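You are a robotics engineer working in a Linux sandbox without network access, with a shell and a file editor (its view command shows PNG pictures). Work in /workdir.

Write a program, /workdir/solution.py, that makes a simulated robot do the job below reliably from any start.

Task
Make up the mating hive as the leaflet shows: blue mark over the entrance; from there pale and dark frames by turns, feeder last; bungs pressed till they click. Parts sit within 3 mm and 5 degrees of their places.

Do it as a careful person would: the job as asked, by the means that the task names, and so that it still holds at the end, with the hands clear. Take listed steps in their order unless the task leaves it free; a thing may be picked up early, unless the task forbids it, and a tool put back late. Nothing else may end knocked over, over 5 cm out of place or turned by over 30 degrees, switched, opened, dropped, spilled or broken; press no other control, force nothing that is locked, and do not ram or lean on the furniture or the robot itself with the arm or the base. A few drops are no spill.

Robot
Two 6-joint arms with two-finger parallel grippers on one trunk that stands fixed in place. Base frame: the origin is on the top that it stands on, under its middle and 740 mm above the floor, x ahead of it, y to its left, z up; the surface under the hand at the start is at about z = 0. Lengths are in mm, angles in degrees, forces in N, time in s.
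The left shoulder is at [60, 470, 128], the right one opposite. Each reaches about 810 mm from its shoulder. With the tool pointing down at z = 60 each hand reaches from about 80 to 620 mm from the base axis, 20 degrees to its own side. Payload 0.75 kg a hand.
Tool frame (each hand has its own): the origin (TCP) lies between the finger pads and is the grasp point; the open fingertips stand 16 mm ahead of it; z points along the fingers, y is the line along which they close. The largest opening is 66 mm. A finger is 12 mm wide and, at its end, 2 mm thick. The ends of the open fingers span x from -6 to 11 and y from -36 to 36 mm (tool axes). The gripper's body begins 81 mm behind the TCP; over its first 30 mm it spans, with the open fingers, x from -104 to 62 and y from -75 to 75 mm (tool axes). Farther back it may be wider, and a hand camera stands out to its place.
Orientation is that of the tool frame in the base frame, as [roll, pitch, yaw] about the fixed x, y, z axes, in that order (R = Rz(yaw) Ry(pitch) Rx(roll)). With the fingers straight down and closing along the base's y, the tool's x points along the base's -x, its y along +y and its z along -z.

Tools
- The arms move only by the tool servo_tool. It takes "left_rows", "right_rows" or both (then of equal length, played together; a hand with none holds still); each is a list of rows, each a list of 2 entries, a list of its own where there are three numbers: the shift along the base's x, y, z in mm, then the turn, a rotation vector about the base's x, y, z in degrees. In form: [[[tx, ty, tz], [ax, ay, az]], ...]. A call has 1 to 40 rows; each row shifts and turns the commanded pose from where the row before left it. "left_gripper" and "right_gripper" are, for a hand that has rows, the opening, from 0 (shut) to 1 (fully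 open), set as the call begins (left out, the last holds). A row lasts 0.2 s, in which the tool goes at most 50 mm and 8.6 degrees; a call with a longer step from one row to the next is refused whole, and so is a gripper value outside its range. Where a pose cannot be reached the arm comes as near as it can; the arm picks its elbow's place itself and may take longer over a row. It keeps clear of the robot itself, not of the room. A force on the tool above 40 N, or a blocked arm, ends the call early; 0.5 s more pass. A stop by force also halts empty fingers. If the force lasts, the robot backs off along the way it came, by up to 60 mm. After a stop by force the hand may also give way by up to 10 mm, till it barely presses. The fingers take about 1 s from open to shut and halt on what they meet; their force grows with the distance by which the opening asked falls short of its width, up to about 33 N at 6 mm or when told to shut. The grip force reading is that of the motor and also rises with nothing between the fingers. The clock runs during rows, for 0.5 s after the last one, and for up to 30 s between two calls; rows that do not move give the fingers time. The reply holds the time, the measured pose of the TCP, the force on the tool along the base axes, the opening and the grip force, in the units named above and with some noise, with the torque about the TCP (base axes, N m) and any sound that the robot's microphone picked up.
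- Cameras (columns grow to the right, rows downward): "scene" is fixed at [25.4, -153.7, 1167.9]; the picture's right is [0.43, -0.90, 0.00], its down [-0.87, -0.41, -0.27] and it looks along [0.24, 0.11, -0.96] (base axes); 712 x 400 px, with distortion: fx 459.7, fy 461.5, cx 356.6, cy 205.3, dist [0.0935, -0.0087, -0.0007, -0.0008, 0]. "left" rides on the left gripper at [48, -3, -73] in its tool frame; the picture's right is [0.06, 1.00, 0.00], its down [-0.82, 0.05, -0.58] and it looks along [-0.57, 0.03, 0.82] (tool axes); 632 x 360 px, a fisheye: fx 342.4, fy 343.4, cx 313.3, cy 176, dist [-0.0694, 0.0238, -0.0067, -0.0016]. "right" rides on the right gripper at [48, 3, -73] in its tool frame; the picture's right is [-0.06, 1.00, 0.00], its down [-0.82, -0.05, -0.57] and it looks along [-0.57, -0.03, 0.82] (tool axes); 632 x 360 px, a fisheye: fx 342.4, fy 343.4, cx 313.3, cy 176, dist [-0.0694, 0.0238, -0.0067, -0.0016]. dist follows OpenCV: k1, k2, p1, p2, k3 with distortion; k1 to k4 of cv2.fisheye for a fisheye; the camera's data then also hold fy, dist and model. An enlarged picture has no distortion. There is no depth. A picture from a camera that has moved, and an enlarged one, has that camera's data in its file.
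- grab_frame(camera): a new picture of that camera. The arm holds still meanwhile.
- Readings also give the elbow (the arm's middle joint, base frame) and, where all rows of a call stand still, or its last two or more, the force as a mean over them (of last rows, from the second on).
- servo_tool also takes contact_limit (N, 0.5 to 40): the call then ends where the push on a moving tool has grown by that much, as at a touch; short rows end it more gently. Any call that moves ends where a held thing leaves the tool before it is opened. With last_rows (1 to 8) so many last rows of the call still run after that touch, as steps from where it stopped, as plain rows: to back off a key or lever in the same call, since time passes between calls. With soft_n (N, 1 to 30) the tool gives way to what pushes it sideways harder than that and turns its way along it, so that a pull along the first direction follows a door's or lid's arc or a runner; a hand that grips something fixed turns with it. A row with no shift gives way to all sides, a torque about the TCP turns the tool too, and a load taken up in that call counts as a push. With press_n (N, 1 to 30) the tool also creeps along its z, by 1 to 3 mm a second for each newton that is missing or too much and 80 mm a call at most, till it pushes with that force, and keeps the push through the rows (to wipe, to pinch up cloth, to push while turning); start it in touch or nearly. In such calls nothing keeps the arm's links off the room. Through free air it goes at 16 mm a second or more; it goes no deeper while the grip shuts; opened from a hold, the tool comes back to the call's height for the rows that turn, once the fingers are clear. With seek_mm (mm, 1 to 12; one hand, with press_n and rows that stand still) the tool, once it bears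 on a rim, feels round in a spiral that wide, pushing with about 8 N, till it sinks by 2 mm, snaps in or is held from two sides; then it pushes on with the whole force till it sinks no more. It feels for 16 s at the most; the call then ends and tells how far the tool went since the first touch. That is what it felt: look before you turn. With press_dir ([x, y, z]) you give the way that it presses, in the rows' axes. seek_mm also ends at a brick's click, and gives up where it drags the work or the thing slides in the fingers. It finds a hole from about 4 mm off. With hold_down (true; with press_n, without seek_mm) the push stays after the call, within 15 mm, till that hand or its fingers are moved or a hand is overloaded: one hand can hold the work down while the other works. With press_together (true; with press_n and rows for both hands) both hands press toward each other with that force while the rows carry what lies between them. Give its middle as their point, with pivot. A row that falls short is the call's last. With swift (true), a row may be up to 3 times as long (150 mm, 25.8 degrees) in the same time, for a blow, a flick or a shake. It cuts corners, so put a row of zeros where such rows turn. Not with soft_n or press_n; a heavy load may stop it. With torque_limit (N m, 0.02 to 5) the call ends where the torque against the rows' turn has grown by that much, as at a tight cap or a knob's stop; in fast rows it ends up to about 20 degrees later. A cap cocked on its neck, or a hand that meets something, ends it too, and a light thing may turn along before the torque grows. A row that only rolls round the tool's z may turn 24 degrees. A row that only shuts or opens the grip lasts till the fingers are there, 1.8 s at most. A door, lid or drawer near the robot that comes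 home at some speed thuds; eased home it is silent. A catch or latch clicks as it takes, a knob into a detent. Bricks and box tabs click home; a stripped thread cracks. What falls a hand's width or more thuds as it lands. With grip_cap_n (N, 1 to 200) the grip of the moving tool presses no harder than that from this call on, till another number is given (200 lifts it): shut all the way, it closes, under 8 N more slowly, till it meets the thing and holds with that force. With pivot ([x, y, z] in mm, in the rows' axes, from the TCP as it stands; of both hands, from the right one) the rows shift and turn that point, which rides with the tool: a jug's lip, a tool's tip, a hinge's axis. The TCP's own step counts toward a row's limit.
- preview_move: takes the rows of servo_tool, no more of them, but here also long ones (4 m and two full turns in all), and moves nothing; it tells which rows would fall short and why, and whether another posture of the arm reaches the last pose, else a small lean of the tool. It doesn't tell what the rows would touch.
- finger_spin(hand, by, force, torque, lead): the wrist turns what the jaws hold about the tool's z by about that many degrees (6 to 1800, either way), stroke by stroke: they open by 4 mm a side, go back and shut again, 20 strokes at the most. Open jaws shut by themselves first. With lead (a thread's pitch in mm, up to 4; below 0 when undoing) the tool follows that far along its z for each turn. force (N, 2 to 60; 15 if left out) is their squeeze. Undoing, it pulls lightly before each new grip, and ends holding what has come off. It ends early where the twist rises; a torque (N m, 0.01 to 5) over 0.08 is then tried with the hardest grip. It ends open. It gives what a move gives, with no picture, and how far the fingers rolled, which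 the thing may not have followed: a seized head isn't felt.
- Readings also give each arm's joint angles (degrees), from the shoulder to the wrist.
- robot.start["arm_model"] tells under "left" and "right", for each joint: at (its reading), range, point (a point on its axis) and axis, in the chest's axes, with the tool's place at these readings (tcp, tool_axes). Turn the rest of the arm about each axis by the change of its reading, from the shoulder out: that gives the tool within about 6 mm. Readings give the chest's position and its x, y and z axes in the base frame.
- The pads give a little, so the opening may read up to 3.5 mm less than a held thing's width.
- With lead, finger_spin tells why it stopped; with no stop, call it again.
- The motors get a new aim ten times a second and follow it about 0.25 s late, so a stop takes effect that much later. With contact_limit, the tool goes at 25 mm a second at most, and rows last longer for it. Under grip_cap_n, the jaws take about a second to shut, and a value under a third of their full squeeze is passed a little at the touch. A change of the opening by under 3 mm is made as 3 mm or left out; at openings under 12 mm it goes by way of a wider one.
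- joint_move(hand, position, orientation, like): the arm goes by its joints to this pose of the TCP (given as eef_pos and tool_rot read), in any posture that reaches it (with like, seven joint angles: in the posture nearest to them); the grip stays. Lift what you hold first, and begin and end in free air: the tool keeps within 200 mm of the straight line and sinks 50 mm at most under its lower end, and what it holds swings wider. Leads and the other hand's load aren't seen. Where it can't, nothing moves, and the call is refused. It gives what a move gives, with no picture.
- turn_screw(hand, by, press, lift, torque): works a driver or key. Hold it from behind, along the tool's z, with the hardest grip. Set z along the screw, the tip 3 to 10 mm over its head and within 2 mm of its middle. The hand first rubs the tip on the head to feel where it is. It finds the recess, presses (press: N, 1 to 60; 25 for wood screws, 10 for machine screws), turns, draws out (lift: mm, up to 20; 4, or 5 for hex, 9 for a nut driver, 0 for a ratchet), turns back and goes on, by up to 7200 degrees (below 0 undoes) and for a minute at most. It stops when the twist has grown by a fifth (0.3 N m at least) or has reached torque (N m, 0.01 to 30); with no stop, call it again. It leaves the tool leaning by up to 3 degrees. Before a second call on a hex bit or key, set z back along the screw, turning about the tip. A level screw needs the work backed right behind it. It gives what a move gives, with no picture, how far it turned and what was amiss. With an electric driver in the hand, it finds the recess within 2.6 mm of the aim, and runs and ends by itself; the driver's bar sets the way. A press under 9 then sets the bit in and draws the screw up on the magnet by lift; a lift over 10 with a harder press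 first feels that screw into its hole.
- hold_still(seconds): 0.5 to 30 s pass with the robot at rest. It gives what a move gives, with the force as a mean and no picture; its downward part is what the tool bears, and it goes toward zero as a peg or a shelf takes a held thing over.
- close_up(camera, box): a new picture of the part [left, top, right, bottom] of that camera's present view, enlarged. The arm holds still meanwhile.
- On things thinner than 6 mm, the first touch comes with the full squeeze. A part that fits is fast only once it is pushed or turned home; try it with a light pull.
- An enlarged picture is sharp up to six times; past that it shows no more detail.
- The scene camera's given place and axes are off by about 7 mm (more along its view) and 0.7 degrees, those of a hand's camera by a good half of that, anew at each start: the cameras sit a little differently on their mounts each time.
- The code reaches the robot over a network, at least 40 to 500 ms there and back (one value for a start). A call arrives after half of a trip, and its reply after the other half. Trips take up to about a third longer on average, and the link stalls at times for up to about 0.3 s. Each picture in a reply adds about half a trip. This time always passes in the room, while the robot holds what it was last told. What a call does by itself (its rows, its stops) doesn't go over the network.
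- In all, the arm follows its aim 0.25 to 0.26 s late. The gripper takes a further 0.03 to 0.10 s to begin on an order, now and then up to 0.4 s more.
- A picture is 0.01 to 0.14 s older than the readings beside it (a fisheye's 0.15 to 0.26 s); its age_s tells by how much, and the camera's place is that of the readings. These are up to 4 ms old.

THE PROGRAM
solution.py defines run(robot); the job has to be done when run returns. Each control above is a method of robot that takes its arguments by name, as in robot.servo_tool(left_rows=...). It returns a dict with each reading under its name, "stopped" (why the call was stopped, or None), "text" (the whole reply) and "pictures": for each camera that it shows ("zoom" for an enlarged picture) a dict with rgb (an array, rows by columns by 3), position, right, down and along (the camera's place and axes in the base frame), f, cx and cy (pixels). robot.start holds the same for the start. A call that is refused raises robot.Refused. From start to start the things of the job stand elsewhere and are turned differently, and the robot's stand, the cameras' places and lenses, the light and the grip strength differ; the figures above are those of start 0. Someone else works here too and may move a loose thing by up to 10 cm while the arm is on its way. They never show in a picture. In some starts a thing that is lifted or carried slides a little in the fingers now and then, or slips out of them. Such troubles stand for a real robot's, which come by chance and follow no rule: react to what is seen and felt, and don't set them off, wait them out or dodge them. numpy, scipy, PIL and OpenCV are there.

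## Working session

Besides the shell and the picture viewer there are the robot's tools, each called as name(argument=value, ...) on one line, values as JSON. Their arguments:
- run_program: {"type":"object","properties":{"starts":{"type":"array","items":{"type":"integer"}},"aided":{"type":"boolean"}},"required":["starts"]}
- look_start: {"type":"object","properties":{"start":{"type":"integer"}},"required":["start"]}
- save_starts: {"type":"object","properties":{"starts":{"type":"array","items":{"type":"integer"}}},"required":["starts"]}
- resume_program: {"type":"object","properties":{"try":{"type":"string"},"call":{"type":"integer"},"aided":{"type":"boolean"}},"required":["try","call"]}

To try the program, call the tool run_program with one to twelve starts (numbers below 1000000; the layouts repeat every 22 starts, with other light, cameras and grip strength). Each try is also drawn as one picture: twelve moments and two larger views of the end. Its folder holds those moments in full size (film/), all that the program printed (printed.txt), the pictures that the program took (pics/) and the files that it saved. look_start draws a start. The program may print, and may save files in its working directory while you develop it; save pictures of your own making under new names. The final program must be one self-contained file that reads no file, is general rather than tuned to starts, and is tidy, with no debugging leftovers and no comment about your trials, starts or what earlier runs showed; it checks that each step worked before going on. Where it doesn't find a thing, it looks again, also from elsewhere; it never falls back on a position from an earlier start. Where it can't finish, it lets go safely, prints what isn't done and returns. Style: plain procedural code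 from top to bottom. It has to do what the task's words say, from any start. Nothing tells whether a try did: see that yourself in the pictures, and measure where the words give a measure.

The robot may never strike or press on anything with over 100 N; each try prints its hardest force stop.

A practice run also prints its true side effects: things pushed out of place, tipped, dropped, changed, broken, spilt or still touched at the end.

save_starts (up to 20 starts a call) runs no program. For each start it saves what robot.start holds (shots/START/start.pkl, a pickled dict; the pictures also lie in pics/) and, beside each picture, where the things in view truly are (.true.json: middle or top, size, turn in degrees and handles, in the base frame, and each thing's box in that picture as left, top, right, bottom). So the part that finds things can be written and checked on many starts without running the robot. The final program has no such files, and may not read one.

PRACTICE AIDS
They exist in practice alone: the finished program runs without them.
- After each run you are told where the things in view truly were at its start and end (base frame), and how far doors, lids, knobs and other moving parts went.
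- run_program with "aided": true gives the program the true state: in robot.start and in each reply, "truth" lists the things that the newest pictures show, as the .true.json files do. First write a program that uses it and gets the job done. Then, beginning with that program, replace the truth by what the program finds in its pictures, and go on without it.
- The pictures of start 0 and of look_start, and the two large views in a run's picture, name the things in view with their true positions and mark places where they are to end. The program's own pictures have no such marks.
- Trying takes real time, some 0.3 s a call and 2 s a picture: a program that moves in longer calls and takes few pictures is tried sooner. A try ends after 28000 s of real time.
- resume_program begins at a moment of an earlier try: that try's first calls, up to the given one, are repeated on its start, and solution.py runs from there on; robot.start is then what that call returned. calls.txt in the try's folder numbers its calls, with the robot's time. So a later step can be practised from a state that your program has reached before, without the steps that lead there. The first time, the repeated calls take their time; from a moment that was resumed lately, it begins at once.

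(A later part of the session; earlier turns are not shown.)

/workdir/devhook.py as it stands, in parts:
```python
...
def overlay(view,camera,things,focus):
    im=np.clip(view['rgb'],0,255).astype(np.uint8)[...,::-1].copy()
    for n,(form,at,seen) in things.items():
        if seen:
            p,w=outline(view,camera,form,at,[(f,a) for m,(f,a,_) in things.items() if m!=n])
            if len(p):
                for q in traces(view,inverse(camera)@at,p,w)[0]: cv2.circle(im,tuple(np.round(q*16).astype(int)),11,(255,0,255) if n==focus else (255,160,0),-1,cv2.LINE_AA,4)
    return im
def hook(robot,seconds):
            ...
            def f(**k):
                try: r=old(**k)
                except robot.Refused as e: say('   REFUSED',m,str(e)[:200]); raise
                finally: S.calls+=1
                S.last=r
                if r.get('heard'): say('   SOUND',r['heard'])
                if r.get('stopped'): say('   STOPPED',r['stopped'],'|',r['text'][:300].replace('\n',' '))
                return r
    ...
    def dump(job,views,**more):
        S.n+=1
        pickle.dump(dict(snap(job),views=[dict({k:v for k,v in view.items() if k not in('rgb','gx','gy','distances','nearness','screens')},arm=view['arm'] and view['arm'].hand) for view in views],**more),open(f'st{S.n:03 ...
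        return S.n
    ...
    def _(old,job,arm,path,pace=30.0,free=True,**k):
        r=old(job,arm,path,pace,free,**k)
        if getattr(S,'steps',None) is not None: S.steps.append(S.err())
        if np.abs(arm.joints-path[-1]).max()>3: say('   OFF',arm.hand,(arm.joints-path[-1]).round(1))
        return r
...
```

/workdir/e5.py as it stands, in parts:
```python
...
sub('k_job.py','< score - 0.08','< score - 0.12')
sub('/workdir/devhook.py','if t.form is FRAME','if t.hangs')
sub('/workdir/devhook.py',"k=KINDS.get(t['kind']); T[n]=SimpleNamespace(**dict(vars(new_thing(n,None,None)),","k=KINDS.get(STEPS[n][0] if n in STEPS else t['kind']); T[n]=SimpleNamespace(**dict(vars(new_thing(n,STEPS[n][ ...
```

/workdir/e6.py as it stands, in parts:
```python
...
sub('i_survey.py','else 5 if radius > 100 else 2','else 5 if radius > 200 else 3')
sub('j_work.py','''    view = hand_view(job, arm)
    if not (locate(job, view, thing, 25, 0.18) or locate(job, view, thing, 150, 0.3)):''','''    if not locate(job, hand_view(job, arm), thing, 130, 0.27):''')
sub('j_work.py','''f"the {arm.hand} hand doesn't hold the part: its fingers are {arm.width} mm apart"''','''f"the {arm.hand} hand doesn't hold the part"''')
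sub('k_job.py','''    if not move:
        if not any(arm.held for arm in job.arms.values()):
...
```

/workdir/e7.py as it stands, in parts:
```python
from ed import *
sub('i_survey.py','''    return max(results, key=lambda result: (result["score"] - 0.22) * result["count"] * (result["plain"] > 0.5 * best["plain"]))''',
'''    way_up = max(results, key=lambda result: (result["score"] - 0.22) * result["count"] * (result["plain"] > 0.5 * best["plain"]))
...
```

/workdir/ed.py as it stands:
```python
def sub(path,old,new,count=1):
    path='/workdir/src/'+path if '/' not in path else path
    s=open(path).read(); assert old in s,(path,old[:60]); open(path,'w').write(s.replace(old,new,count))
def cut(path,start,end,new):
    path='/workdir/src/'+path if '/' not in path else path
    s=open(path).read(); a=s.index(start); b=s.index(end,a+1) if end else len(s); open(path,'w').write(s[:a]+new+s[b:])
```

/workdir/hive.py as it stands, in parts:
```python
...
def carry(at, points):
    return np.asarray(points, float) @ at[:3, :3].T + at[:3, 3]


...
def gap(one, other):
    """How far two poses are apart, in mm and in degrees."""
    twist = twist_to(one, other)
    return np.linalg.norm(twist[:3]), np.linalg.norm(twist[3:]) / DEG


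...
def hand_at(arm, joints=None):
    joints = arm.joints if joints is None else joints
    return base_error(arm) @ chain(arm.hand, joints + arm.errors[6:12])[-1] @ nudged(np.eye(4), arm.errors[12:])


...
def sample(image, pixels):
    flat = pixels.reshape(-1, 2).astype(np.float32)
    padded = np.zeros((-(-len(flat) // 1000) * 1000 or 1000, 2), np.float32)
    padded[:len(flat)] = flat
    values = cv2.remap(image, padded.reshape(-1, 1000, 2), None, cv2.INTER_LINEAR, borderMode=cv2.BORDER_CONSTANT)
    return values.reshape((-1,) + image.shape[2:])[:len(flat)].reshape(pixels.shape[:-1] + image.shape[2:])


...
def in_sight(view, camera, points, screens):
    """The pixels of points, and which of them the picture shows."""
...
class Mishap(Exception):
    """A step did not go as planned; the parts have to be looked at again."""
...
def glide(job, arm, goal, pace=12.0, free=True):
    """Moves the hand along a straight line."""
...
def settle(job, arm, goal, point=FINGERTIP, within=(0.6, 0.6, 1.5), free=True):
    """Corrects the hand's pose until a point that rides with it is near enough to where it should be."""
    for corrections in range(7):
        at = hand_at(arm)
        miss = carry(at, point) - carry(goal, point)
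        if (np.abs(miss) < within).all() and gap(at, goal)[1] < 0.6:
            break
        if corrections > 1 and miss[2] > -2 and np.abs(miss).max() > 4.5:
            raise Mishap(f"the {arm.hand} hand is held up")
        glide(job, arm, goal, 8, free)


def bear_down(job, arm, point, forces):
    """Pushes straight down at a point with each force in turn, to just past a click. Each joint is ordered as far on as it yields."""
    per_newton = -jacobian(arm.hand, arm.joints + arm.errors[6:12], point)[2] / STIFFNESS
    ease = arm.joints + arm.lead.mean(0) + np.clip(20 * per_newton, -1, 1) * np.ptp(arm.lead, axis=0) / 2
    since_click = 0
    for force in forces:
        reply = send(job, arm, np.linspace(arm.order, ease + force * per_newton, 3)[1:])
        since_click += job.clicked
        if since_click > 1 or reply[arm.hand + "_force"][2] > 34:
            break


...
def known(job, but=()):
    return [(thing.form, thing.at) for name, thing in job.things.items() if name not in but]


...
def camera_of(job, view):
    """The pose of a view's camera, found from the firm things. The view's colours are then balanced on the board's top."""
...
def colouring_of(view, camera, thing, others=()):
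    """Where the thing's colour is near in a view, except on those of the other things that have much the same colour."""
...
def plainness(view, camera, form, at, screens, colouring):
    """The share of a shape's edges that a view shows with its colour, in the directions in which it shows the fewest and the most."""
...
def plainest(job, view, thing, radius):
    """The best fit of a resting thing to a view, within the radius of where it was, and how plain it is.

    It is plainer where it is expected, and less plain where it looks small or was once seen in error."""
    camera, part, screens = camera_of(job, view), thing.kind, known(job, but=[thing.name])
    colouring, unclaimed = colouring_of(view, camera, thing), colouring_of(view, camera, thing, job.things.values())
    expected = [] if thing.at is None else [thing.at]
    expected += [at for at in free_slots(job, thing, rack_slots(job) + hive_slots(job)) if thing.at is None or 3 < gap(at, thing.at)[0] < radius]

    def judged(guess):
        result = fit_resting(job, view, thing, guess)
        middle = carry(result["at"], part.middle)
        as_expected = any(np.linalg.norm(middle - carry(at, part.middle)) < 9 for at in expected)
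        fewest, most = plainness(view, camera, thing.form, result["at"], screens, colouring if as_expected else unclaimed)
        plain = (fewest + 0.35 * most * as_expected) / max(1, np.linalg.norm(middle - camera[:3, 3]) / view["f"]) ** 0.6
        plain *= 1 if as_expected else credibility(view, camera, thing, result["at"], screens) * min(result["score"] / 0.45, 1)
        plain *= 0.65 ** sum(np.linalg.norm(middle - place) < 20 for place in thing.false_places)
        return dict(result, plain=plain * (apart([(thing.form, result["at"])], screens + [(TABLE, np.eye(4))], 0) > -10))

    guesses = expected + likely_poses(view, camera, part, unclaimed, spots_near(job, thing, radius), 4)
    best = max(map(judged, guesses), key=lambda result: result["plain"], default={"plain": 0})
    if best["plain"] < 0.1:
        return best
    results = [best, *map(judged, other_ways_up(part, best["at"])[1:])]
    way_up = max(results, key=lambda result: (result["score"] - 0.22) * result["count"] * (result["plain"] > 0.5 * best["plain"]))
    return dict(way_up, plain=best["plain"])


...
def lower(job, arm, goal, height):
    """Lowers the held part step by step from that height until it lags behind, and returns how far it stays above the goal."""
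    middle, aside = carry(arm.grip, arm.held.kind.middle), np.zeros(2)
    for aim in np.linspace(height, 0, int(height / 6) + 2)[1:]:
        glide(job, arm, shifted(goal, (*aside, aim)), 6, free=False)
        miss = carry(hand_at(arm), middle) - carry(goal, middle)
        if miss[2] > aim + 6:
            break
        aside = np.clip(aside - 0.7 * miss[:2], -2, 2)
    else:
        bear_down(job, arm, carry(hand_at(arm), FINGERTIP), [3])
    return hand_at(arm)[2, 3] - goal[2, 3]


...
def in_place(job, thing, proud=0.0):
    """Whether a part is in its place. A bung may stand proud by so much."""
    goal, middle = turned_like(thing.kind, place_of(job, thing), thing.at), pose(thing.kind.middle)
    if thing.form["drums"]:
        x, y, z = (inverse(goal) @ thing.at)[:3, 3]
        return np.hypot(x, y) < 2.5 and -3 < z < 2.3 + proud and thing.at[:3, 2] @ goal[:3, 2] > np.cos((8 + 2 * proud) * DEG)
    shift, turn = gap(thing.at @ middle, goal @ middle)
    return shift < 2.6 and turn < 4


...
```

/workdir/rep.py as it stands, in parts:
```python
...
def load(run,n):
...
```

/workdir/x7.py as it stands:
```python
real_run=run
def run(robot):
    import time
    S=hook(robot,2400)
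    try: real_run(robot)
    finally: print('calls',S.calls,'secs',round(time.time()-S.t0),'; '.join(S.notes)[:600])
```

```bash
cd /workdir; grep -E "PLAN|DONE|MISHAP|STOP|SOUND|lower|unsettled|OFF|push" runs/024_start9/log.txt | cut -c1-230
```

```text
[  96 c38] PLAN19 entrance block none
[  98 c43] PLAN20 body left  w 5 tip [-1. 62. 81.] roll 0 lean 5>5@90 camtop goal [ 93.6 213.3   0. ]
[ 135 c62]    lower -0.4,-0.4,17.2 -1.4,0.5,10.7 0.4,0.5,5.3 -0.5,0.2,0.7 -0.5,0.2,0.7 [ 0.5  0.2 -0.2] F [1.3, 2.1, 10.2] w 4.5
[ 141 c67] PLAN25 entrance block left  w 12 tip [-0. -1.  4.] roll -0 lean 10>10@-89 camunder goal [297.  -62.4  21.5]
[ 178 c91]    unsettled [-0.2 -1.1  0.1] 0.3
[ 188 c96]    lower -0.2,-1.1,21.1 1.2,-0.4,17.9 -1.6,-0.6,12.3 0.5,-0,8.3 1.2,0.5,1.9 1.2,0.6,0.4 [-0.  -0.1  0.1] F [-0.5, 0.6, 4.4] w 10.8
[ 196 c101] DONE entrance block 2 [0.2 0.5 0. ] [ 0.  0. -0.]
[ 198 c107] PLAN31 body left  w 5 tip [ 3. 62. 81.] roll -0 lean 15>15@1 camunder goal [393.5 -60.9  36.1]
[ 237 c126]    lower -0.4,0.3,14.3 -0.1,0.8,11.4 -0,0.2,7.2 -0.1,-0,3.2 -0.4,-0.3,0.1 [-0.1  0.2  0.2] F [-0.6, 2.1, 2.1] w 4.5
[ 245 c131] DONE body 1 [-0.2 -0.4 -0. ] [-0.   0.1 -0. ]
[ 245 c131] PLAN37 feeder right  w 31.6 tip [ 3. -0. 75.] roll 0 lean 35>35@1 camtop goal [471.3 -60.2  48.1]
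[ 291 c158]    lower -0.3,0.3,29.6 -0.7,0.8,28.7 1,1.6,26.8 2.9,1.3,23.5 2.9,1.3,23.5 [ 1.3 -1.1 -0.7] F [1.1, 2.6, 9.0] w 31.0
[ 306 c168]    unsettled [0.6 0.7 2. ] 0.3
[ 317 c175]    lower 0.6,0.7,34 0.3,-0.6,25.5 0.9,-0.9,20.3 0.4,0.1,15.8 -0.8,0.6,10.3 -0.2,-0.2,5.8 -0.3,0,0.2 0.6,0,-0 [-0.1 -0.3  0. ] F [1.4, 3.8, 9.4] w 31.0
[ 325 c180] DONE feeder 1 [ 1.   0.1 -0.1] [ 0.1 -0.1  0.1]
[ 325 c180] PLAN45 dark frame 1 right  w 31.6 tip [-1. -0. 74.] roll 0 lean 15>15@1 camtop goal [341.3 -62.1  48.1]
[ 391 c213]    lower -0.1,-0.1,31 -0.6,-0.3,23.9 -0.2,-0.5,21.7 -0,-0.2,14.8 0,-0.4,10 0.8,-0.4,4.7 0.7,0.7,0.1 0.7,0.7,-0.4 [-0.2 -0.3 -0.2] F [0.3, 2.3, 7.1] w 31.0
[ 399 c218] DONE dark frame 1 1 [ 0.1  0.4 -0.1] [-0.   0.1 -0.2]
[ 399 c218] PLAN52 dark frame 2 right  w 31.6 tip [ 2. -0. 74.] roll 0 lean 25>25@1 camtop goal [393.3 -61.4  48.1]
[ 450 c246]    lower 0.3,0.1,32.7 0.7,0.8,25.4 0.5,0.7,24 -0.8,-0.1,18.2 -0.3,-0.2,11 -0.3,-0.4,5 0.1,1,0.4 -0.1,0.6,-0.8 [0.1 0.1 0.2] F [-1.0, 0.7, 5.9] w 31.0
[ 458 c251] DONE dark frame 2 1 [-0.1 -0.  -0.1] [0.  0.1 0. ]
[ 458 c251] PLAN59 dark frame 3 right  w 31.6 tip [ 3.  0. 75.] roll 0 lean 30>30@1 camtop goal [445.3 -60.6  48.1]
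[ 517 c282]    lower 0.5,0.1,31.1 -0.9,1.4,27.5 -0.7,1.8,26.9 1.1,1.6,25.2 1.1,1.6,25.2 [ 1.  -0.7  0.3] F [-2.7, -1.8, 6.6] w 31.0
[ 539 c294]    lower -0.2,-0.2,32.1 1,-1.2,24.2 -0.9,0.2,18.3 1.2,0.3,15.7 -1.2,0.3,9.1 -0.2,0.4,7.1 0.4,0,-0.4 0.6,0,-0.4 [-0.2 -0.   0.2] F [-0.4, 2.1, 11.8] w 31.0
[ 548 c299] DONE dark frame 3 1 [ 0.7  0.3 -0. ] [ 0.1 -0.1  0. ]
[ 548 c299] PLAN67 pale frame 1 right  w 31.6 tip [ 0.  0. 74.] roll 0 lean 5>5@1 camunder goal [315.3 -62.5  48.2]
[ 578 c314] PLAN72 pale frame 1 right  w 31.6 tip [ 0.  0. 74.] roll 0 lean 5>5@1 camunder goal [315.3 -62.5  48.2]
[ 756 c377] PLAN105 pale frame 1 right  w 31.6 tip [ 0.  0. 74.] roll 0 lean 5>5@1 camunder goal [315.3 -62.5  48.2]
[ 786 c391] PLAN110 pale frame 1 right  w 31.6 tip [ 0. -0. 74.] roll 0 lean 5>5@1 camunder goal [315.3 -62.5  48.2]
[ 962 c454] PLAN143 pale frame 1 right  w 31.6 tip [ 0. -0. 74.] roll 0 lean 5>5@1 camunder goal [315.3 -62.5  48.2]
[1012 c476]    lower -0,-0.3,30 0.5,0.1,28.8 -0.4,0.2,23.4 0.9,-0.7,18.3 0.5,-0.2,14.5 -0.3,0.1,10.9 -0.1,1.3,6.6 -0.1,1.3,6.6 [ 0.5 -0.2 -0.1] F [1.7, 1.8, 2.3] w 30.8
[1035 c491]    lower -0.1,-0.1,32.6 0.9,-0.8,28.7 -0.1,0.8,24.9 -0.7,0.4,16.1 0.7,0.2,13.1 0.2,0.7,7.8 -1.2,-0.6,1.6 -1.5,-0.6,1.3 [ 0.3 -0.1 -0.1] F [0.7, 0.2, 1.1] w 30.8
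[1042 c496] DONE pale frame 1 5 [-1.9 -0.6 -0.3] [ 0.1 -0.1  0. ]
[1042 c496] PLAN151 pale frame 2 right  w 31.6 tip [ 2. -0. 74.] roll 0 lean 20>20@1 camtop goal [367.3 -61.7  48.1]
[1095 c524]    lower -0.1,0.5,30.6 -0.5,-1.3,25.7 -0.7,-0.1,21.1 -0.5,-0.1,12.6 -0.7,-0.5,9.3 0.1,-0.1,4.2 0.5,-0.2,-0.2 0.6,-0.3,-0.3 [-0.2  0.1  0. ] F [0.9, 2.8, 9.0] w 30.8
[1103 c529] DONE pale frame 2 1 [ 0.2  0.2 -0.3] [ 0.  -0.  -0.1]
[1103 c529] PLAN158 pale frame 3 right  w 31.6 tip [ 3. -0. 75.] roll 0 lean 30>30@1 camtop goal [419.3 -61.   48.1]
[1154 c558]    lower 0.2,0,31.9 0.9,-0.4,28.1 -0.6,0.2,23.8 0.3,0.4,19 0.2,0.5,13.4 -0.2,0.4,8.5 0,-1,2.2 -0.2,-1.5,0.1 [-0.3 -0.   0.1] F [2.4, 2.6, 2.1] w 30.8
[1162 c563] DONE pale frame 3 1 [-0.4 -0.3 -0.1] [ 0.  -0.2  0.1]
[1162 c563] PLAN165 inner cover left  w 8 tip [-99.  -2.  18.] roll 3 lean 15>15@-89 camunder goal [393.4 -61.4 129.1]
[1213 c584] MISHAP the left hand is held up @ ['advance', 'put', 'line_up', 'settle']
[1218 c588] PLAN169 inner cover left held w 7.2 tip [-97.  -1.   1.] roll 0 lean 15>15@-87 camunder goal [393.4 -61.4 129.1]
[1229 c596] MISHAP the left hand is held up @ ['advance', 'put', 'line_up', 'settle']
[1235 c600] PLAN171 inner cover left held w 7.2 tip [-98.  -3.   5.] roll 1 lean 15>15@-87 camunder goal [393.4 -61.4 129.1]
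[1247 c609] MISHAP the left hand is held up @ ['advance', 'put', 'line_up', 'settle']
[1252 c613] PLAN173 inner cover left held w 7.2 tip [-99.  -2.   6.] roll 1 lean 15>15@-87 camunder goal [393.4 -61.4 129.1]
[1270 c624]    lower -0.2,0.2,11 -0.2,0.3,10.2 0.4,0.6,5.2 -0.1,-0.2,2.9 -0.7,0.4,0.7 [ 0.   0.1 -0. ] F [0.8, -1.9, 9.1] w 7.2
[1278 c629] DONE inner cover 4 [-0.1 -0.2  0.4] [ 0.1 -0.2  0.1]
[1283 c647] PLAN177 yellow bung left  w 24 tip [ 2. -1. 12.] roll 0 lean 30>30@-29 camtop goal [353.2 -62.2 136.4]
[1337 c667]    lower -0.5,0.5,11.8 0.9,0.3,10.6 0.7,-0.1,7.2 0.8,-0.7,5.3 0.5,-0.1,4.9 [-0.4 -0.3  0.1] F [-2.4, 4.4, 1.7] w 22.0
[1346 c670]     push [ 1 -5  9][ 0.1  0.1 -0.9] [ 1 -4 12][-0.1  0.2 -1.4] [ 0 -1 15][-0.2  0.1 -2.2]
[1355 c675] PLAN182 yellow bung right  w 24 tip [ 0. -1. 12.] roll 2 lean 11>10@60 camunder goal [353.2 -62.2 136.4]
[1382 c690]    SOUND snap
[1384 c691]     push [ 0 -1  7][ 0.2 -0.2 -0.2] [ 4  2 16][ 0.1 -0.2 -0.3] [-3 -6 14][-0.8  0.4 -0.6] [ 1  1 20][-1.3  0.5 -0.8] [-2 -6 18][-3.   1.8 -1.8] [ 4  1 27][-0.6  0.3 -3.7] [ 2 -3 28][-0.   0.2 -3.8]
[1393 c695] DONE yellow bung 2 [-0.4 -0.1 -0.7] [ 0.5  0.9 -0.1]
[1393 c695] PLAN187 red bung left  w 32 tip [ 2. -3. 13.] roll 0 lean 45>45@-59 camtop goal [455.2 -60.5 136.7]
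[1467 c719]    lower 0.3,0.1,11.7 0.9,0.9,8.9 0.3,0.2,5.3 0.3,-0.5,4.2 0.6,-0.6,3.7 [-0.  -0.5 -0.2] F [-0.8, 1.4, 6.4] w 30.0
[1475 c722]     push [-2  2  8][-0.2 -0.1 -0.4] [ 2 -3 14][-0.2 -0.  -0.8] [ 2 -3 16][-0.1  0.1 -1.9]
[1486 c727] PLAN192 red bung right  w 32 tip [-1. -2. 12.] roll 1 lean 31>30@1 camtop goal [455.2 -60.5 136.7]
[1521 c744]    SOUND snap
[1524 c745]     push [-1 -6  5][-0.1 -0.1 -0.5] [ 2  3 13][-0.2 -0.6 -0.7] [-3 -5 12][-1.7 -0.4 -1.8] [ 1  2 21][-1.5 -0.4 -2.1] [ 0 -1 22][-1.3 -0.6 -2. ] [ 3  3 26][-0.9 -1.1 -2.5] [ 4  3 29][-0.1 -1.5 -2.9] [ 6  3 32][ 0.4 -1.8
[1533 c749] DONE red bung 2 [0.  0.6 0.1] [ 1.9 -1.2 -0.4]
[1533 c749] PLAN197 roof right  w 19 tip [-3.  0. 29.] roll 0 lean 20>20@1 camtop goal [393.2 -61.6 144. ]
[1588 c783]    lower -0.3,0.1,24.2 -0.1,0.7,24.4 -0.3,0.3,18.5 1.5,-0.5,9.1 -0.1,-0.6,6.3 0.5,0.5,1 0.5,0.5,0.9 [ 0.1 -0.4  0.4] F [-0.5, 0.0, 8.3] w 19.5
[1597 c788] DONE roof 1 [ 0.6 -0.1  0.5] [-0.4 -0.1  0.3]
```

View /workdir/runs/024_start9/film.png

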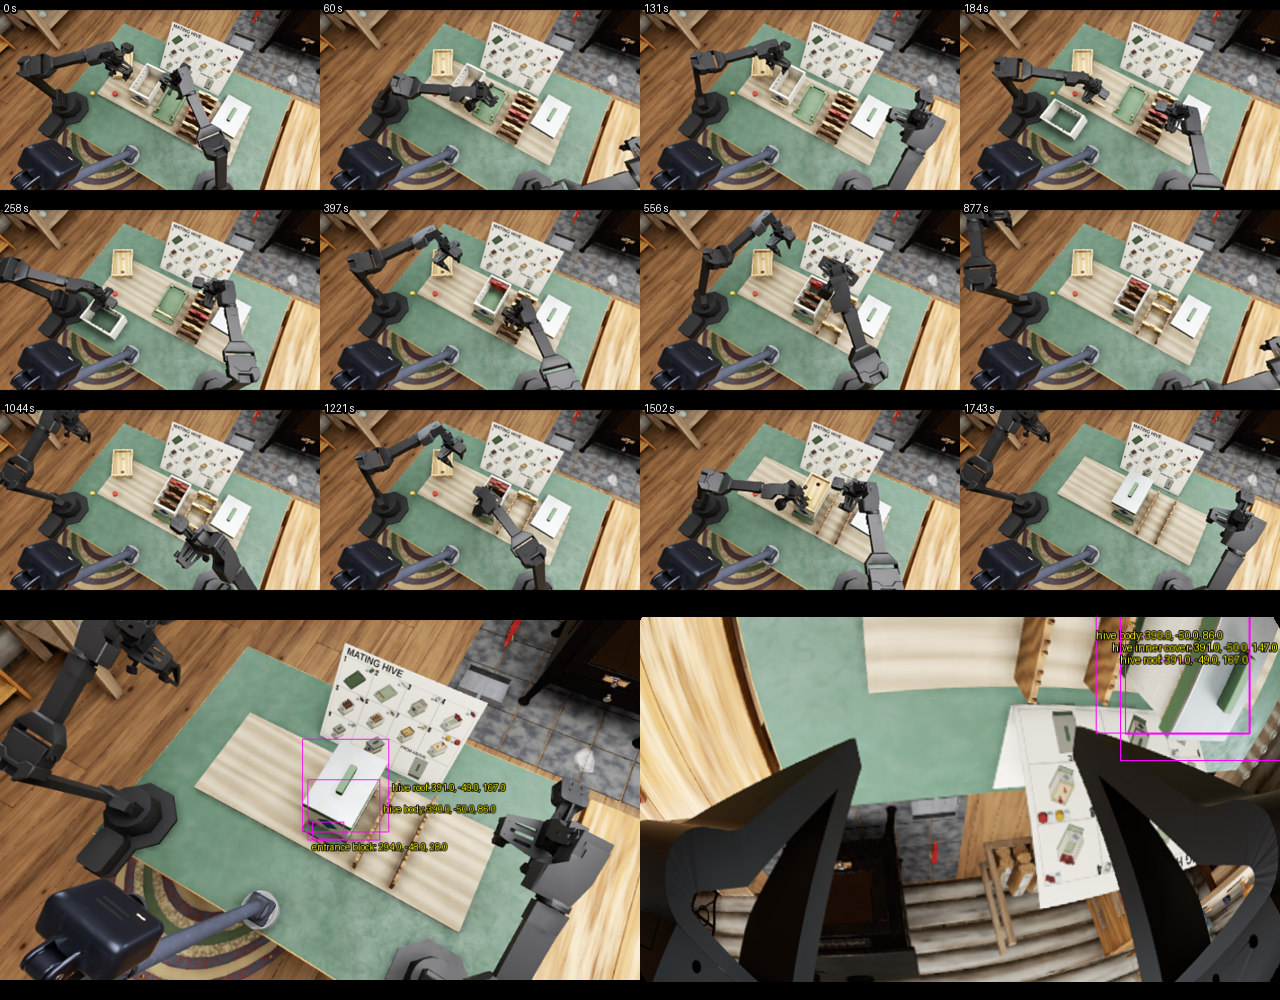

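```bash
cd /workdir; awk '/PLAN67/,/PLAN151/' runs/024_start9/log.txt | grep -v " look[0-9]* [lrs]:[0-9]*/[0-9.]*\( d[0-9./]*\)\?$" | cut -c1-170 | head -60; awk '/PLAN165/,/PLAN177/' runs/024_start9/log.txt | cut -c1-190
```

```text
[ 548 c299] PLAN67 pale frame 1 right  w 31.6 tip [ 0.  0. 74.] roll 0 lean 5>5@1 camunder goal [315.3 -62.5  48.2]
[ 558 c303]   locate69 r pale frame 1 130 False plain 0.26 182/0.60 mid[ 296.9 -237.9   56.3] up[ 0. -0.  1.] yaw1 d[-0.9  0.2  0.3] 
[ 578 c314]   locate71 s pale frame 1 inf True plain 0.40 144/0.64 mid[ 297.2 -238.5   55.9] up[0.01 0.   1.  ] yaw1 d[-0.6 -0.3 -0.1] 
[ 578 c314] PLAN72 pale frame 1 right  w 31.6 tip [ 0.  0. 74.] roll 0 lean 5>5@1 camunder goal [315.3 -62.5  48.2]
[ 590 c317]   locate74 r pale frame 1 130 False plain 0.16 184/0.58 mid[ 296.9 -237.9   56.3] up[ 0. -0.  1.] yaw1 d[-0.2  0.6  0.5] 
[ 609 c328]   locate76 s pale frame 1 inf False plain 0.26 144/0.64 mid[ 297.2 -238.4   55.8] up[0.01 0.   1.  ] yaw1 d[ 0.1  0.  -0. ] 
[ 621 c330]   locate78 l pale frame 1 inf False plain 0.24 159/0.55 mid[ 298.3 -242.2   51.8] up[ 0. -0.  1.] yaw1 d[ 1.1 -3.7 -4. ] 
[ 634 c333]   locate80 r pale frame 1 inf False plain 0.22 174/0.51 mid[ 297.5 -236.9   53.7] up[-0.  0.  1.] yaw1 d[ 0.3  1.6 -2.1] 
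[ 643 c335]   locate82 r pale frame 1 inf False plain 0.23 169/0.53 mid[ 298.4 -240.7   52.6] up[-0. -0.  1.] yaw1 d[ 1.2 -2.2 -3.3] 
[ 654 c338]   locate84 r pale frame 1 inf False plain 0.20 167/0.51 mid[ 295.  -237.3   54.5] up[-0.  0.  1.] yaw0 d[-2.1  1.2 -1.4] 
[ 664 c341]   locate86 l pale frame 1 inf False plain 0.04 174/0.18 mid[541.1 131.4  41.3] up[0.07 0.07 1.  ] yaw39 d[244.  369.9 -14.5] 
[ 671 c343]   locate88 l pale frame 1 inf False plain 0.17 156/0.58 mid[ 296.9 -237.8   55.9] up[0. 0. 1.] yaw2 d[-0.3  0.7 -0. ] 
[ 679 c345]   locate90 l pale frame 1 inf False plain 0.09 84/0.56 mid[ 346.9 -422.4   19.7] up[-1.    0.    0.03] yaw-1 d[  49.7 -183.9  -36.1] 
[ 689 c347]   locate92 l pale frame 1 inf False plain 0.18 166/0.44 mid[ 344.5 -420.2   21.7] up[-1.   -0.    0.03] yaw-0 d[  47.3 -181.7  -34.1] 
[ 699 c350]   locate94 r pale frame 1 inf False plain 0.13 109/0.33 mid[ 441.3 -483.7   49.8] up[-0. -0.  1.] yaw83 d[ 144.2 -245.3   -6. ] 
[ 707 c352]   locate96 r pale frame 1 inf False plain 0.17 141/0.43 mid[261.2 312.4  16.2] up[-1.    0.    0.03] yaw-89 d[-36.  550.9 -39.7] 
[ 716 c354]   locate98 r pale frame 1 inf False plain 0.10 70/0.34 mid[268.7 308.2  16.4] up[-1.    0.    0.03] yaw177 d[-28.4 546.7 -39.5] 
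[ 724 c356]   locate100 r pale frame 1 inf False plain 0.16 213/0.34 mid[258.4 327.5  21.3] up[-1.   -0.    0.03] yaw89 d[-38.7 565.9 -34.5] 
[ 739 c366]   locate102 s pale frame 1 inf False plain 0.25 144/0.64 mid[ 297.3 -238.4   55.8] up[0.01 0.   1.  ] yaw1 d[ 0.2  0.  -0.1] 
[ 756 c377]   locate104 s pale frame 1 inf True plain 0.61 144/0.64 mid[ 297.1 -238.4   55.9] up[0.01 0.   1.  ] yaw1 d[-0.1  0.  -0. ] 
[ 756 c377] PLAN105 pale frame 1 right  w 31.6 tip [ 0.  0. 74.] roll 0 lean 5>5@1 camunder goal [315.3 -62.5  48.2]
[ 768 c380]   locate107 r pale frame 1 130 False plain 0.25 184/0.59 mid[ 297.  -238.    56.7] up[ 0. -0.  1.] yaw1 d[-0.1  0.4  0.8] 
[ 786 c391]   locate109 s pale frame 1 inf True plain 0.40 144/0.65 mid[ 297.2 -238.4   55.9] up[0.01 0.   1.  ] yaw1 d[ 0.1  0.  -0. ] 
[ 786 c391] PLAN110 pale frame 1 right  w 31.6 tip [ 0. -0. 74.] roll 0 lean 5>5@1 camunder goal [315.3 -62.5  48.2]
[ 798 c394]   locate112 r pale frame 1 130 False plain 0.17 184/0.58 mid[ 297.2 -237.9   56.2] up[ 0. -0.  1.] yaw1 d[0.1 0.5 0.4] 
[ 816 c405]   locate114 s pale frame 1 inf False plain 0.26 144/0.64 mid[ 297.2 -238.4   55.8] up[0.01 0.   1.  ] yaw1 d[ 0.  0. -0.] 
[ 827 c407]   locate116 l pale frame 1 inf False plain 0.26 169/0.62 mid[ 301.3 -238.    56.1] up[0.17 0.   0.98] yaw1 d[4.1 0.4 0.3] 
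[ 840 c410]   locate118 r pale frame 1 inf False plain 0.21 182/0.50 mid[ 297.1 -237.6   55.5] up[-0.  0.  1.] yaw1 d[-0.1  0.8 -0.4] 
[ 849 c412]   locate120 r pale frame 1 inf False plain 0.23 169/0.52 mid[ 298.2 -239.9   53.1] up[-0. -0.  1.] yaw1 d[ 1.  -1.4 -2.7] 
[ 860 c415]   locate122 r pale frame 1 inf False plain 0.20 167/0.52 mid[ 295.1 -237.4   54.6] up[-0.  0.  1.] yaw0 d[-2.1  1.  -1.2] 
[ 870 c418]   locate124 l pale frame 1 inf False plain 0.03 170/0.19 mid[535.   91.3   8.4] up[-1.    0.08  0.05] yaw-139 d[237.8 329.8 -47.4] 
[ 877 c420]   locate126 l pale frame 1 inf False plain 0.16 217/0.36 mid[ 252.8 -417.2   20.8] up[-1.    0.    0.03] yaw-180 d[ -44.4 -178.8  -35.1] 
[ 886 c422]   locate128 l pale frame 1 inf False plain 0.07 122/0.15 mid[ 390.1 -235.4   56.9] up[-0.12  0.08  0.99] yaw-0 d[92.9  3.1  1. ] 
[ 895 c424]   locate130 l pale frame 1 inf False plain 0.18 138/0.56 mid[ 299.5 -245.5   50.8] up[ 0. -0.  1.] yaw0 d[ 2.3 -7.  -5.1] 
[ 905 c427]   locate132 r pale frame 1 inf False plain 0.16 115/0.43 mid[ 440.6 -487.3   50.8] up[-0.08  0.01  1.  ] yaw85 d[ 143.4 -248.9   -5.1] 
[ 913 c429]   locate134 r pale frame 1 inf False plain 0.15 174/0.37 mid[260.  308.7  17.7] up[-1.    0.    0.03] yaw-89 d[-37.1 547.1 -38.2] 
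[ 922 c431]   locate136 r pale frame 1 inf False plain 0.16 66/0.55 mid[ 296.1 -238.3   55.6] up[0. 0. 1.] yaw1 d[-1.   0.2 -0.3] 
[ 931 c433]   locate138 r pale frame 1 inf False plain 0.14 67/0.54 mid[ 296.3 -238.7   56. ] up[0. 0. 1.] yaw1 d[-0.9 -0.3  0.2] 
[ 946 c443]   locate140 s pale frame 1 inf False plain 0.25 144/0.63 mid[ 297.4 -238.4   55.8] up[0.01 0.   1.  ] yaw1 d[ 0.2  0.  -0.1] 
[ 962 c454]   locate142 s pale frame 1 inf True plain 0.61 144/0.64 mid[ 297.1 -238.4   55.8] up[0.01 0.   1.  ] yaw1 d[-0.1  0.  -0. ] 
[ 962 c454] PLAN143 pale frame 1 right  w 31.6 tip [ 0. -0. 74.] roll 0 lean 5>5@1 camunder goal [315.3 -62.5  48.2]
[ 974 c457]   locate145 r pale frame 1 130 True plain 0.27 184/0.61 mid[ 297.2 -238.    56.3] up[ 0. -0.  1.] yaw1 d[0.1 0.5 0.5] 
[ 993 c466]   look146 r:386/0.65 d0.4/0.1 l:662/0.63 d0.2/0.1 | pale frame 1 348/0.56 at[314.9 -64.5 148.9] d[-0.5 -0.5  0.7][-0.   0.2 -0.1]
[ 999 c469]   look147 r:345/0.64 d0.7/0.0 l:574/0.66 d0.1/0.0 | pale frame 1 222/0.58 at[314.4 -63.3  70.8] d[-0.2 -0.3 -0. ][0.  0.7 0. ]
[1012 c476]    lower -0,-0.3,30 0.5,0.1,28.8 -0.4,0.2,23.4 0.9,-0.7,18.3 0.5,-0.2,14.5 -0.3,0.1,10.9 -0.1,1.3,6.6 -0.1,1.3,6.6 [ 0.5 -0.2 -0.1] F [1.7, 1.8, 2.3] w 30.8
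[1017 c479]   look148 r:340/0.65 d0.1/0.0 l:580/0.66 d0.1/0.0 | pale frame 1 238/0.62 at[315.4 -64.   79.4] d[-0.5 -0.1  0.6][ 0.1  0.3 -0. ]
[1035 c491]    lower -0.1,-0.1,32.6 0.9,-0.8,28.7 -0.1,0.8,24.9 -0.7,0.4,16.1 0.7,0.2,13.1 0.2,0.7,7.8 -1.2,-0.6,1.6 -1.5,-0.6,1.3 [ 0.3 -0.1 -0.1] F [0.7, 0.2, 1.1] w 30
[1042 c496]   look149 r:434/0.62 d0.2/0.0 l:609/0.69 d0.0/0.0 | pale frame 1 155/0.70 at[312.5 -63.3  47.8] d[-1.3 -0.4 -1.7][-0.2  0.6  0.1]
[1042 c496]   look150 r:434/0.62 d0.0/0.0 l:609/0.69 d0.0/0.0 | pale frame 1 155/0.69 at[313.4 -63.1  47.9] d[-1.9 -0.6 -0.3][ 0.1 -0.1  0. ]
[1042 c496] DONE pale frame 1 5 [-1.9 -0.6 -0.3] [ 0.1 -0.1  0. ]
[1042 c496] CHECKPOINT pale frame 2 call 496
[1042 c496] PLAN151 pale frame 2 right  w 31.6 tip [ 2. -0. 74.] roll 0 lean 20>20@1 camtop goal [367.3 -61.7  48.1]
[1162 c563] PLAN165 inner cover left  w 8 tip [-99.  -2.  18.] roll 3 lean 15>15@-89 camunder goal [393.4 -61.4 129.1]
[1172 c567]   look166 l:1/0.90 d0.0/0.0
[1173 c567]   locate167 l inner cover 130 True plain 0.76 199/0.85 mid[466.2 352.7  24.2] up[ 0.05 -0.    1.  ] yaw-147 d[ 0.6  2.2 -1.4] 
[1181 c574]    width 7.2 of 8
[1208 c581]   look168 l:125/0.77 d0.4/0.0 r:774/0.74 d0.3/0.1 | inner cover 455/0.81 at[392.  -63.1 143.7] d[-1.1 -1.  -0.5][-0.   0.5 -0.2]
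[1213 c584] MISHAP the left hand is held up @ ['advance', 'put', 'line_up', 'settle']
[1218 c588] PLAN169 inner cover left held w 7.2 tip [-97.  -1.   1.] roll 0 lean 15>15@-87 camunder goal [393.4 -61.4 129.1]
[1224 c592]   look170 l:129/0.79 d0.1/0.0 r:776/0.72 d0.2/0.0 | inner cover 458/0.81 at[392.5 -61.  139.7] d[0.2 0.1 0.1][-0.1  0.1 -0.1]
[1229 c596] MISHAP the left hand is held up @ ['advance', 'put', 'line_up', 'settle']
[1235 c600] PLAN171 inner cover left held w 7.2 tip [-98.  -3.   5.] roll 1 lean 15>15@-87 camunder goal [393.4 -61.4 129.1]
[1240 c604]   look172 l:137/0.76 d0.0/0.0 r:741/0.73 d0.1/0.0 | inner cover 455/0.81 at[393.5 -61.8 140.3] d[ 0.   0.1 -0.3][0.1 0.1 0.1]
[1247 c609] MISHAP the left hand is held up @ ['advance', 'put', 'line_up', 'settle']
[1252 c613] PLAN173 inner cover left held w 7.2 tip [-99.  -2.   6.] roll 1 lean 15>15@-87 camunder goal [393.4 -61.4 129.1]
[1258 c617]   look174 l:142/0.77 d0.2/0.0 r:744/0.73 d0.2/0.0 | inner cover 460/0.79 at[393.4 -60.5 135.3] d[-0.6  0.6 -0.1][-0.1  0.2  0. ]
[1270 c624]    lower -0.2,0.2,11 -0.2,0.3,10.2 0.4,0.6,5.2 -0.1,-0.2,2.9 -0.7,0.4,0.7 [ 0.   0.1 -0. ] F [0.8, -1.9, 9.1] w 7.2
[1277 c629]   look175 l:318/0.80 d0.3/0.0 r:803/0.74 d0.2/0.0 | inner cover 636/0.81 at[393.2 -61.7 130.1] d[ 0.5 -0.8  0.3][ 0.  -0.5  0.1]
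[1278 c629]   look176 l:318/0.80 d0.1/0.0 r:803/0.74 d0.1/0.0 | inner cover 636/0.80 at[393.2 -61.6 129.5] d[-0.1 -0.2  0.4][ 0.1 -0.2  0.1]
[1278 c629] DONE inner cover 4 [-0.1 -0.2  0.4] [ 0.1 -0.2  0.1]
[1278 c629] CHECKPOINT yellow bung call 629
[1283 c647] PLAN177 yellow bung left  w 24 tip [ 2. -1. 12.] roll 0 lean 30>30@-29 camtop goal [353.2 -62.2 136.4]
```

```bash
cd /workdir; sed -n '574,600p' runs/024_start9/calls.txt | cut -c1-330; ls runs/024_start9 | grep -v "^st\|^ov"
```

```text
574 1332.2 s servo_tool
575 1334.1 s servo_tool
576 1341.2 s servo_tool
577 1350.4 s servo_tool
578 1355.2 s servo_tool
579 1356.8 s servo_tool
580 1357.2 s grab_frame
581 1357.8 s close_up
582 1360.3 s servo_tool
583 1361.9 s servo_tool
584 1363.6 s servo_tool
585 1365.5 s hold_still
586 1367.5 s servo_tool
587 1368.7 s joint_move
588 1369.9 s joint_move
589 1371.5 s servo_tool
590 1373.1 s servo_tool
591 1373.5 s grab_frame
592 1374.2 s close_up
593 1376.7 s servo_tool
594 1378.2 s servo_tool
595 1379.8 s servo_tool
596 1381.3 s servo_tool
597 1383.2 s hold_still
598 1385.3 s servo_tool
599 1386.5 s joint_move
600 1387.6 s joint_move
calls.txt
ck_body.pkl
ck_dark_frame_1.pkl
ck_dark_frame_2.pkl
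ck_dark_frame_3.pkl
ck_entrance_block.pkl
ck_feeder.pkl
ck_inner_cover.pkl
ck_pale_frame_1.pkl
ck_pale_frame_2.pkl
ck_pale_frame_3.pkl
ck_red_bung.pkl
ck_roof.pkl
ck_yellow_bung.pkl
film
film.png
log.txt
mosaic15.png
mosaic314.png
mosaic328.png
mosaic366.png
mosaic377.png
mosaic391.png
mosaic405.png
mosaic443.png
mosaic454.png
pics
printed.txt
solution.py
```

```bash
cd /workdir; cat > t40.py <<'E'
from rep import *
import sys
out=[]
for a in sys.argv[1:]:
    run,n=a.split(':'); job,views,thing,st=load(run,int(n)); v=views[0]; cam=camera_of(job,v); thing.false_places=[]
    b=plainest(job,v,thing,130); col=colouring_of(v,cam,thing)
    print(a,thing.name,round(b['plain'],2),v['balance'].round(2),plainness(v,cam,thing.form,b['at'],known(job,but=[thing.name]),col).round(2),plainness(v,cam,thing.form,b['at'],known(job,but=[thing.name]),np.ones_like(col)).round(2))
    p,sh=in_sight(v,cam,carry(b['at'],[(0,-35,70),(0,35,70),(0,0,85.5)]),[]); print((sample(v['rgb'],p)*v['balance']).round())
    out.append(np.hstack([overlay(v,cam,{thing.name:(thing.form,b['at'],True)},thing.name),cv2.cvtColor((col*255).astype(np.uint8),cv2.COLOR_GRAY2BGR)]))
cv2.imwrite('v/a.png',np.vstack(out))
E
timeout 200 python3 t40.py 024:69 && grep -h " locate.* 130 " runs/02[234]*/log.txt | grep -v "pale frame 1" | cut -c1-100
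```

```text
024:69 pale frame 1 0.26 [0.97 0.97 0.96] [0.18 0.21] [0.58 0.63]
[[236. 210. 165.]
 [211. 181. 128.]
 [206. 174. 117.]]
[  98 c42]   locate21 l entrance block 130 True plain 0.44 114/0.82 mid[283.2 113.8  16.4] up[-0.  0
[ 112 c54]   locate24 l entrance block 130 True plain 0.47 81/0.83 mid[286.3 113.8  16. ] up[-0.  0.
[ 315 c473]   locate43 l entrance block 130 False plain 0.09 147/0.12 mid[304.5 325.2  19.2] up[-0.0
[ 436 c533]   locate74 r entrance block 130 False plain 0.03 104/0.60 mid[487.2 -69.6  44.9] up[ 0.1
[  94 c45]   locate21 l entrance block 130 True plain 0.95 131/0.87 mid[223.3 134.   15.2] up[ 0.   
[ 146 c71]   locate27 l body 130 True plain 0.57 365/0.56 mid[402.2 115.3  59.5] up[-0.  0.  1.] yaw
[ 214 c115]   locate37 r feeder 130 True plain 0.58 136/0.72 mid[ 367.5 -234.7   55.9] up[ 0. -0.  1
[ 278 c155]   locate45 r dark frame 1 130 True plain 0.63 156/0.58 mid[ 241.  -232.2   56.5] up[ 0. 
[ 339 c188]   locate52 r dark frame 2 130 True plain 0.74 102/0.61 mid[ 324.8 -233.9   57.5] up[ 0. 
[ 403 c226]   locate59 r dark frame 3 130 True plain 0.73 148/0.62 mid[ 450.6 -236.3   57.4] up[ 0. 
[ 514 c298]   locate75 r pale frame 2 130 True plain 0.91 156/0.78 mid[ 409.  -235.4   55.8] up[0. 0
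[ 569 c330]   locate82 r pale frame 3 130 True plain 0.82 156/0.65 mid[ 493.2 -237.1   56. ] up[0. 0
[ 631 c369]   locate89 l inner cover 130 True plain 0.93 203/0.78 mid[475.8 313.4  22.6] up[ 0.   -0
[ 698 c453]   locate95 l yellow bung 130 True plain 0.62 111/0.57 mid[170.3 259.8  11.3] up[-0. -0. 
[ 739 c479]   locate100 l yellow bung 130 True plain 0.51 72/0.40 mid[271.3 263.3  17.9] up[ 1.   0.
[ 832 c578]   locate105 l red bung 130 True plain 0.72 58/0.67 mid[262.8 311.3  18.6] up[0. 0. 1.] y
[ 922 c622]   locate110 r red bung 130 True plain 0.65 58/0.71 mid[445.2 -59.9 149.2] up[ 0.05 -0.11
[ 950 c640]   locate114 r roof 130 True plain 1.12 89/0.85 mid[ 393.  -415.5   33.9] up[ 0. -0.  1.]
[ 103 c45]   locate22 l body 130 True plain 0.58 306/0.55 mid[406.2 113.5  60.7] up[ 0. -0.  1.] yaw
[ 148 c70]   locate27 l entrance block 130 True plain 0.76 71/0.84 mid[283.  113.1  16. ] up[-0.  0.
[ 203 c110]   locate33 l body 130 True plain 0.60 326/0.58 mid[ 93.9 213.5  51.1] up[ 0. -0.  1.] ya
[ 252 c134]   locate39 r feeder 130 True plain 0.67 135/0.72 mid[ 381.7 -236.9   56.7] up[0. 0. 1.] 
[ 335 c184]   locate47 r dark frame 1 130 True plain 0.63 132/0.55 mid[ 255.4 -238.6   56.8] up[ 0. 
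[ 405 c221]   locate54 r dark frame 2 130 True plain 0.72 156/0.57 mid[ 339.  -237.9   56.8] up[-0. 
[ 465 c255]   locate61 r dark frame 3 130 True plain 0.72 148/0.63 mid[ 465.1 -236.    55.8] up[0. 0
[1052 c500]   locate153 r pale frame 2 130 True plain 0.87 90/0.72 mid[ 422.8 -236.7   57.1] up[0. 0
[1110 c533]   locate160 r pale frame 3 130 True plain 0.71 148/0.59 mid[ 507.4 -234.8   56.2] up[ 0.
[1173 c567]   locate167 l inner cover 130 True plain 0.76 199/0.85 mid[466.2 352.7  24.2] up[ 0.05 -
[1291 c651]   locate179 l yellow bung 130 True plain 0.91 46/0.85 mid[196.1 393.6  11.2] up[ 0. -0. 
[1361 c678]   locate184 r yellow bung 130 True plain 0.71 58/0.71 mid[354.1 -61.  148.7] up[-0.  0. 
[1399 c698]   locate189 l red bung 130 True plain 0.83 56/0.74 mid[261.9 269.6  20.1] up[-0. -0.  1.
[1497 c731]   locate194 r red bung 130 True plain 0.89 40/0.82 mid[454.6 -60.2 150.9] up[-0.06 -0.06
[1538 c752]   locate199 r roof 130 True plain 1.01 95/0.81 mid[ 487.  -400.3   33.7] up[0. 0. 1.] ya
```

View /workdir/v/a.png

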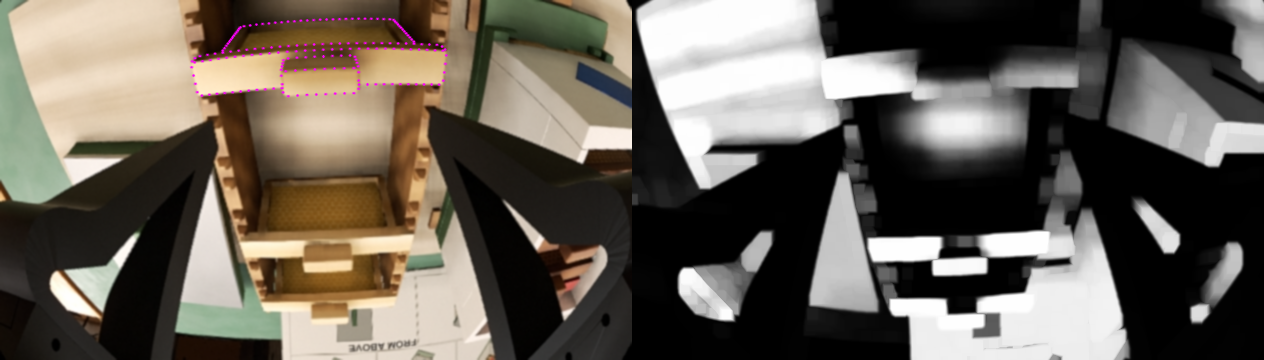

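```bash
cd /workdir; cat > /tmp/e1.py <<'E'
from ed import *
sub('i_survey.py','''    colouring, unclaimed = colouring_of(view, camera, thing), colouring_of(view, camera, thing, job.things.values())''',
'''    even_in_shade, unclaimed = np.minimum(2.5 * colouring_of(view, camera, thing), 1), colouring_of(view, camera, thing, job.things.values())''')
sub('i_survey.py','screens, colouring if as_expected else unclaimed)','screens, even_in_shade if as_expected else unclaimed)')
cut('f_motion.py','    for corrections in range(7):','def bear_down','''    for _ in range(8):
        at = hand_at(arm)
        miss = np.abs(carry(at, point) - carry(goal, point))
        if (miss < within).all() and gap(at, goal)[1] < 0.6:
            return
        x, y, z = glide(job, arm, goal, 8, free)[arm.hand + "_force"]
        if max(np.hypot(x, y), z) > 22:
            raise Mishap(f"the {arm.hand} hand is held up")


''')
sub('j_work.py','aside - 0.7 * miss[:2]','aside - 0.4 * miss[:2]')
sub('k_job.py','return shift < 2.6 and turn < 4','return shift < 2.4 and turn < 4')
sub('/workdir/devhook.py',"""        r=old(job,arm,path,pace,free,**k)
""","""        rec=dict(c=S.calls,hand=arm.hand,held=arm.held and arm.held.name,path=np.array(path),q0=arm.joints,o0=arm.order,lead=arm.lead.copy(),free=free,pace=pace,by=[f.name for f in traceback.extract_stack() if f.name not in('_','<lambda>','f')][-3:])
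        r=old(job,arm,path,pace,free,**k)
        with open('drives.pkl','ab') as f: pickle.dump(dict(rec,q1=arm.joints,o1=arm.order,F=r[arm.hand+'_force']),f)
""")
E
PYTHONPATH=/workdir python3 /tmp/e1.py; python3 build.py devhook.py x7.py; python3 undef.py hive.py | grep -v "unused local"; timeout 100 python3 t40.py 024:69
```

```text
unused globals ['run']
024:69 pale frame 1 0.36 [0.97 0.97 0.96] [0.18 0.21] [0.58 0.63]
[[236. 210. 165.]
 [211. 181. 128.]
 [206. 174. 117.]]
```

run_program(starts=[12])

```text
start 12: the program ran to its end; ended at 1378 s after 2650 calls; force stops 0; side effects: none; picture: runs/025_start12/film.png
truly, at the start (base frame, mm): entrance block middle [194.0, 153.0, 6.0], turned -87.0 degrees; hive body middle [405.0, 125.0, 59.0], turned -90.0 degrees; pale wax frame middle [417.0, -225.0, 56.0], turned -90.0 degrees; dark comb frame middle [249.0, -225.0, 56.0], turned -90.0 degrees; pale wax frame middle [291.0, -225.0, 56.0], turned -90.0 degrees; dark comb frame middle [333.0, -225.0, 56.0], turned -90.0 degrees; pale wax frame middle [501.0, -225.0, 56.0], turned -90.0 degrees; dark comb frame middle [459.0, -225.0, 56.0], turned -90.0 degrees; frame feeder middle [375.0, -225.0, 56.0], turned -90.0 degrees; hive inner cover middle [357.0, 356.0, 22.0], turned -5.0 degrees; hive roof middle [396.0, -432.0, 32.0], turned -7.0 degrees; feed bung middle [75.0, 311.0, 11.0], turned -32.0 degrees; queen cell bung middle [116.0, 260.0, 11.0], turned 95.0 degrees; hive floor middle [374.0, -50.0, 28.0], turned -90.0 degrees; hive work board middle [375.0, -50.0, 40.0], turned -90.0 degrees; hive leaflet middle [682.0, -44.0, 133.0], turned -90.0 degrees
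truly, at the end (base frame, mm): entrance block middle [294.0, -50.0, 28.0], turned 90.0 degrees; hive body middle [390.0, -51.0, 86.0], turned -90.0 degrees; hive inner cover middle [390.0, -52.0, 147.0], turned -90.0 degrees; hive roof middle [390.0, -53.0, 167.0], turned 90.0 degrees; feed bung middle [452.0, -52.0, 147.0], turned -123.0 degrees
calls 2650 secs 1480 entrance block: the right arm was stopped; entrance block x5; yellow bung x3; red bung x2; roof x2
```

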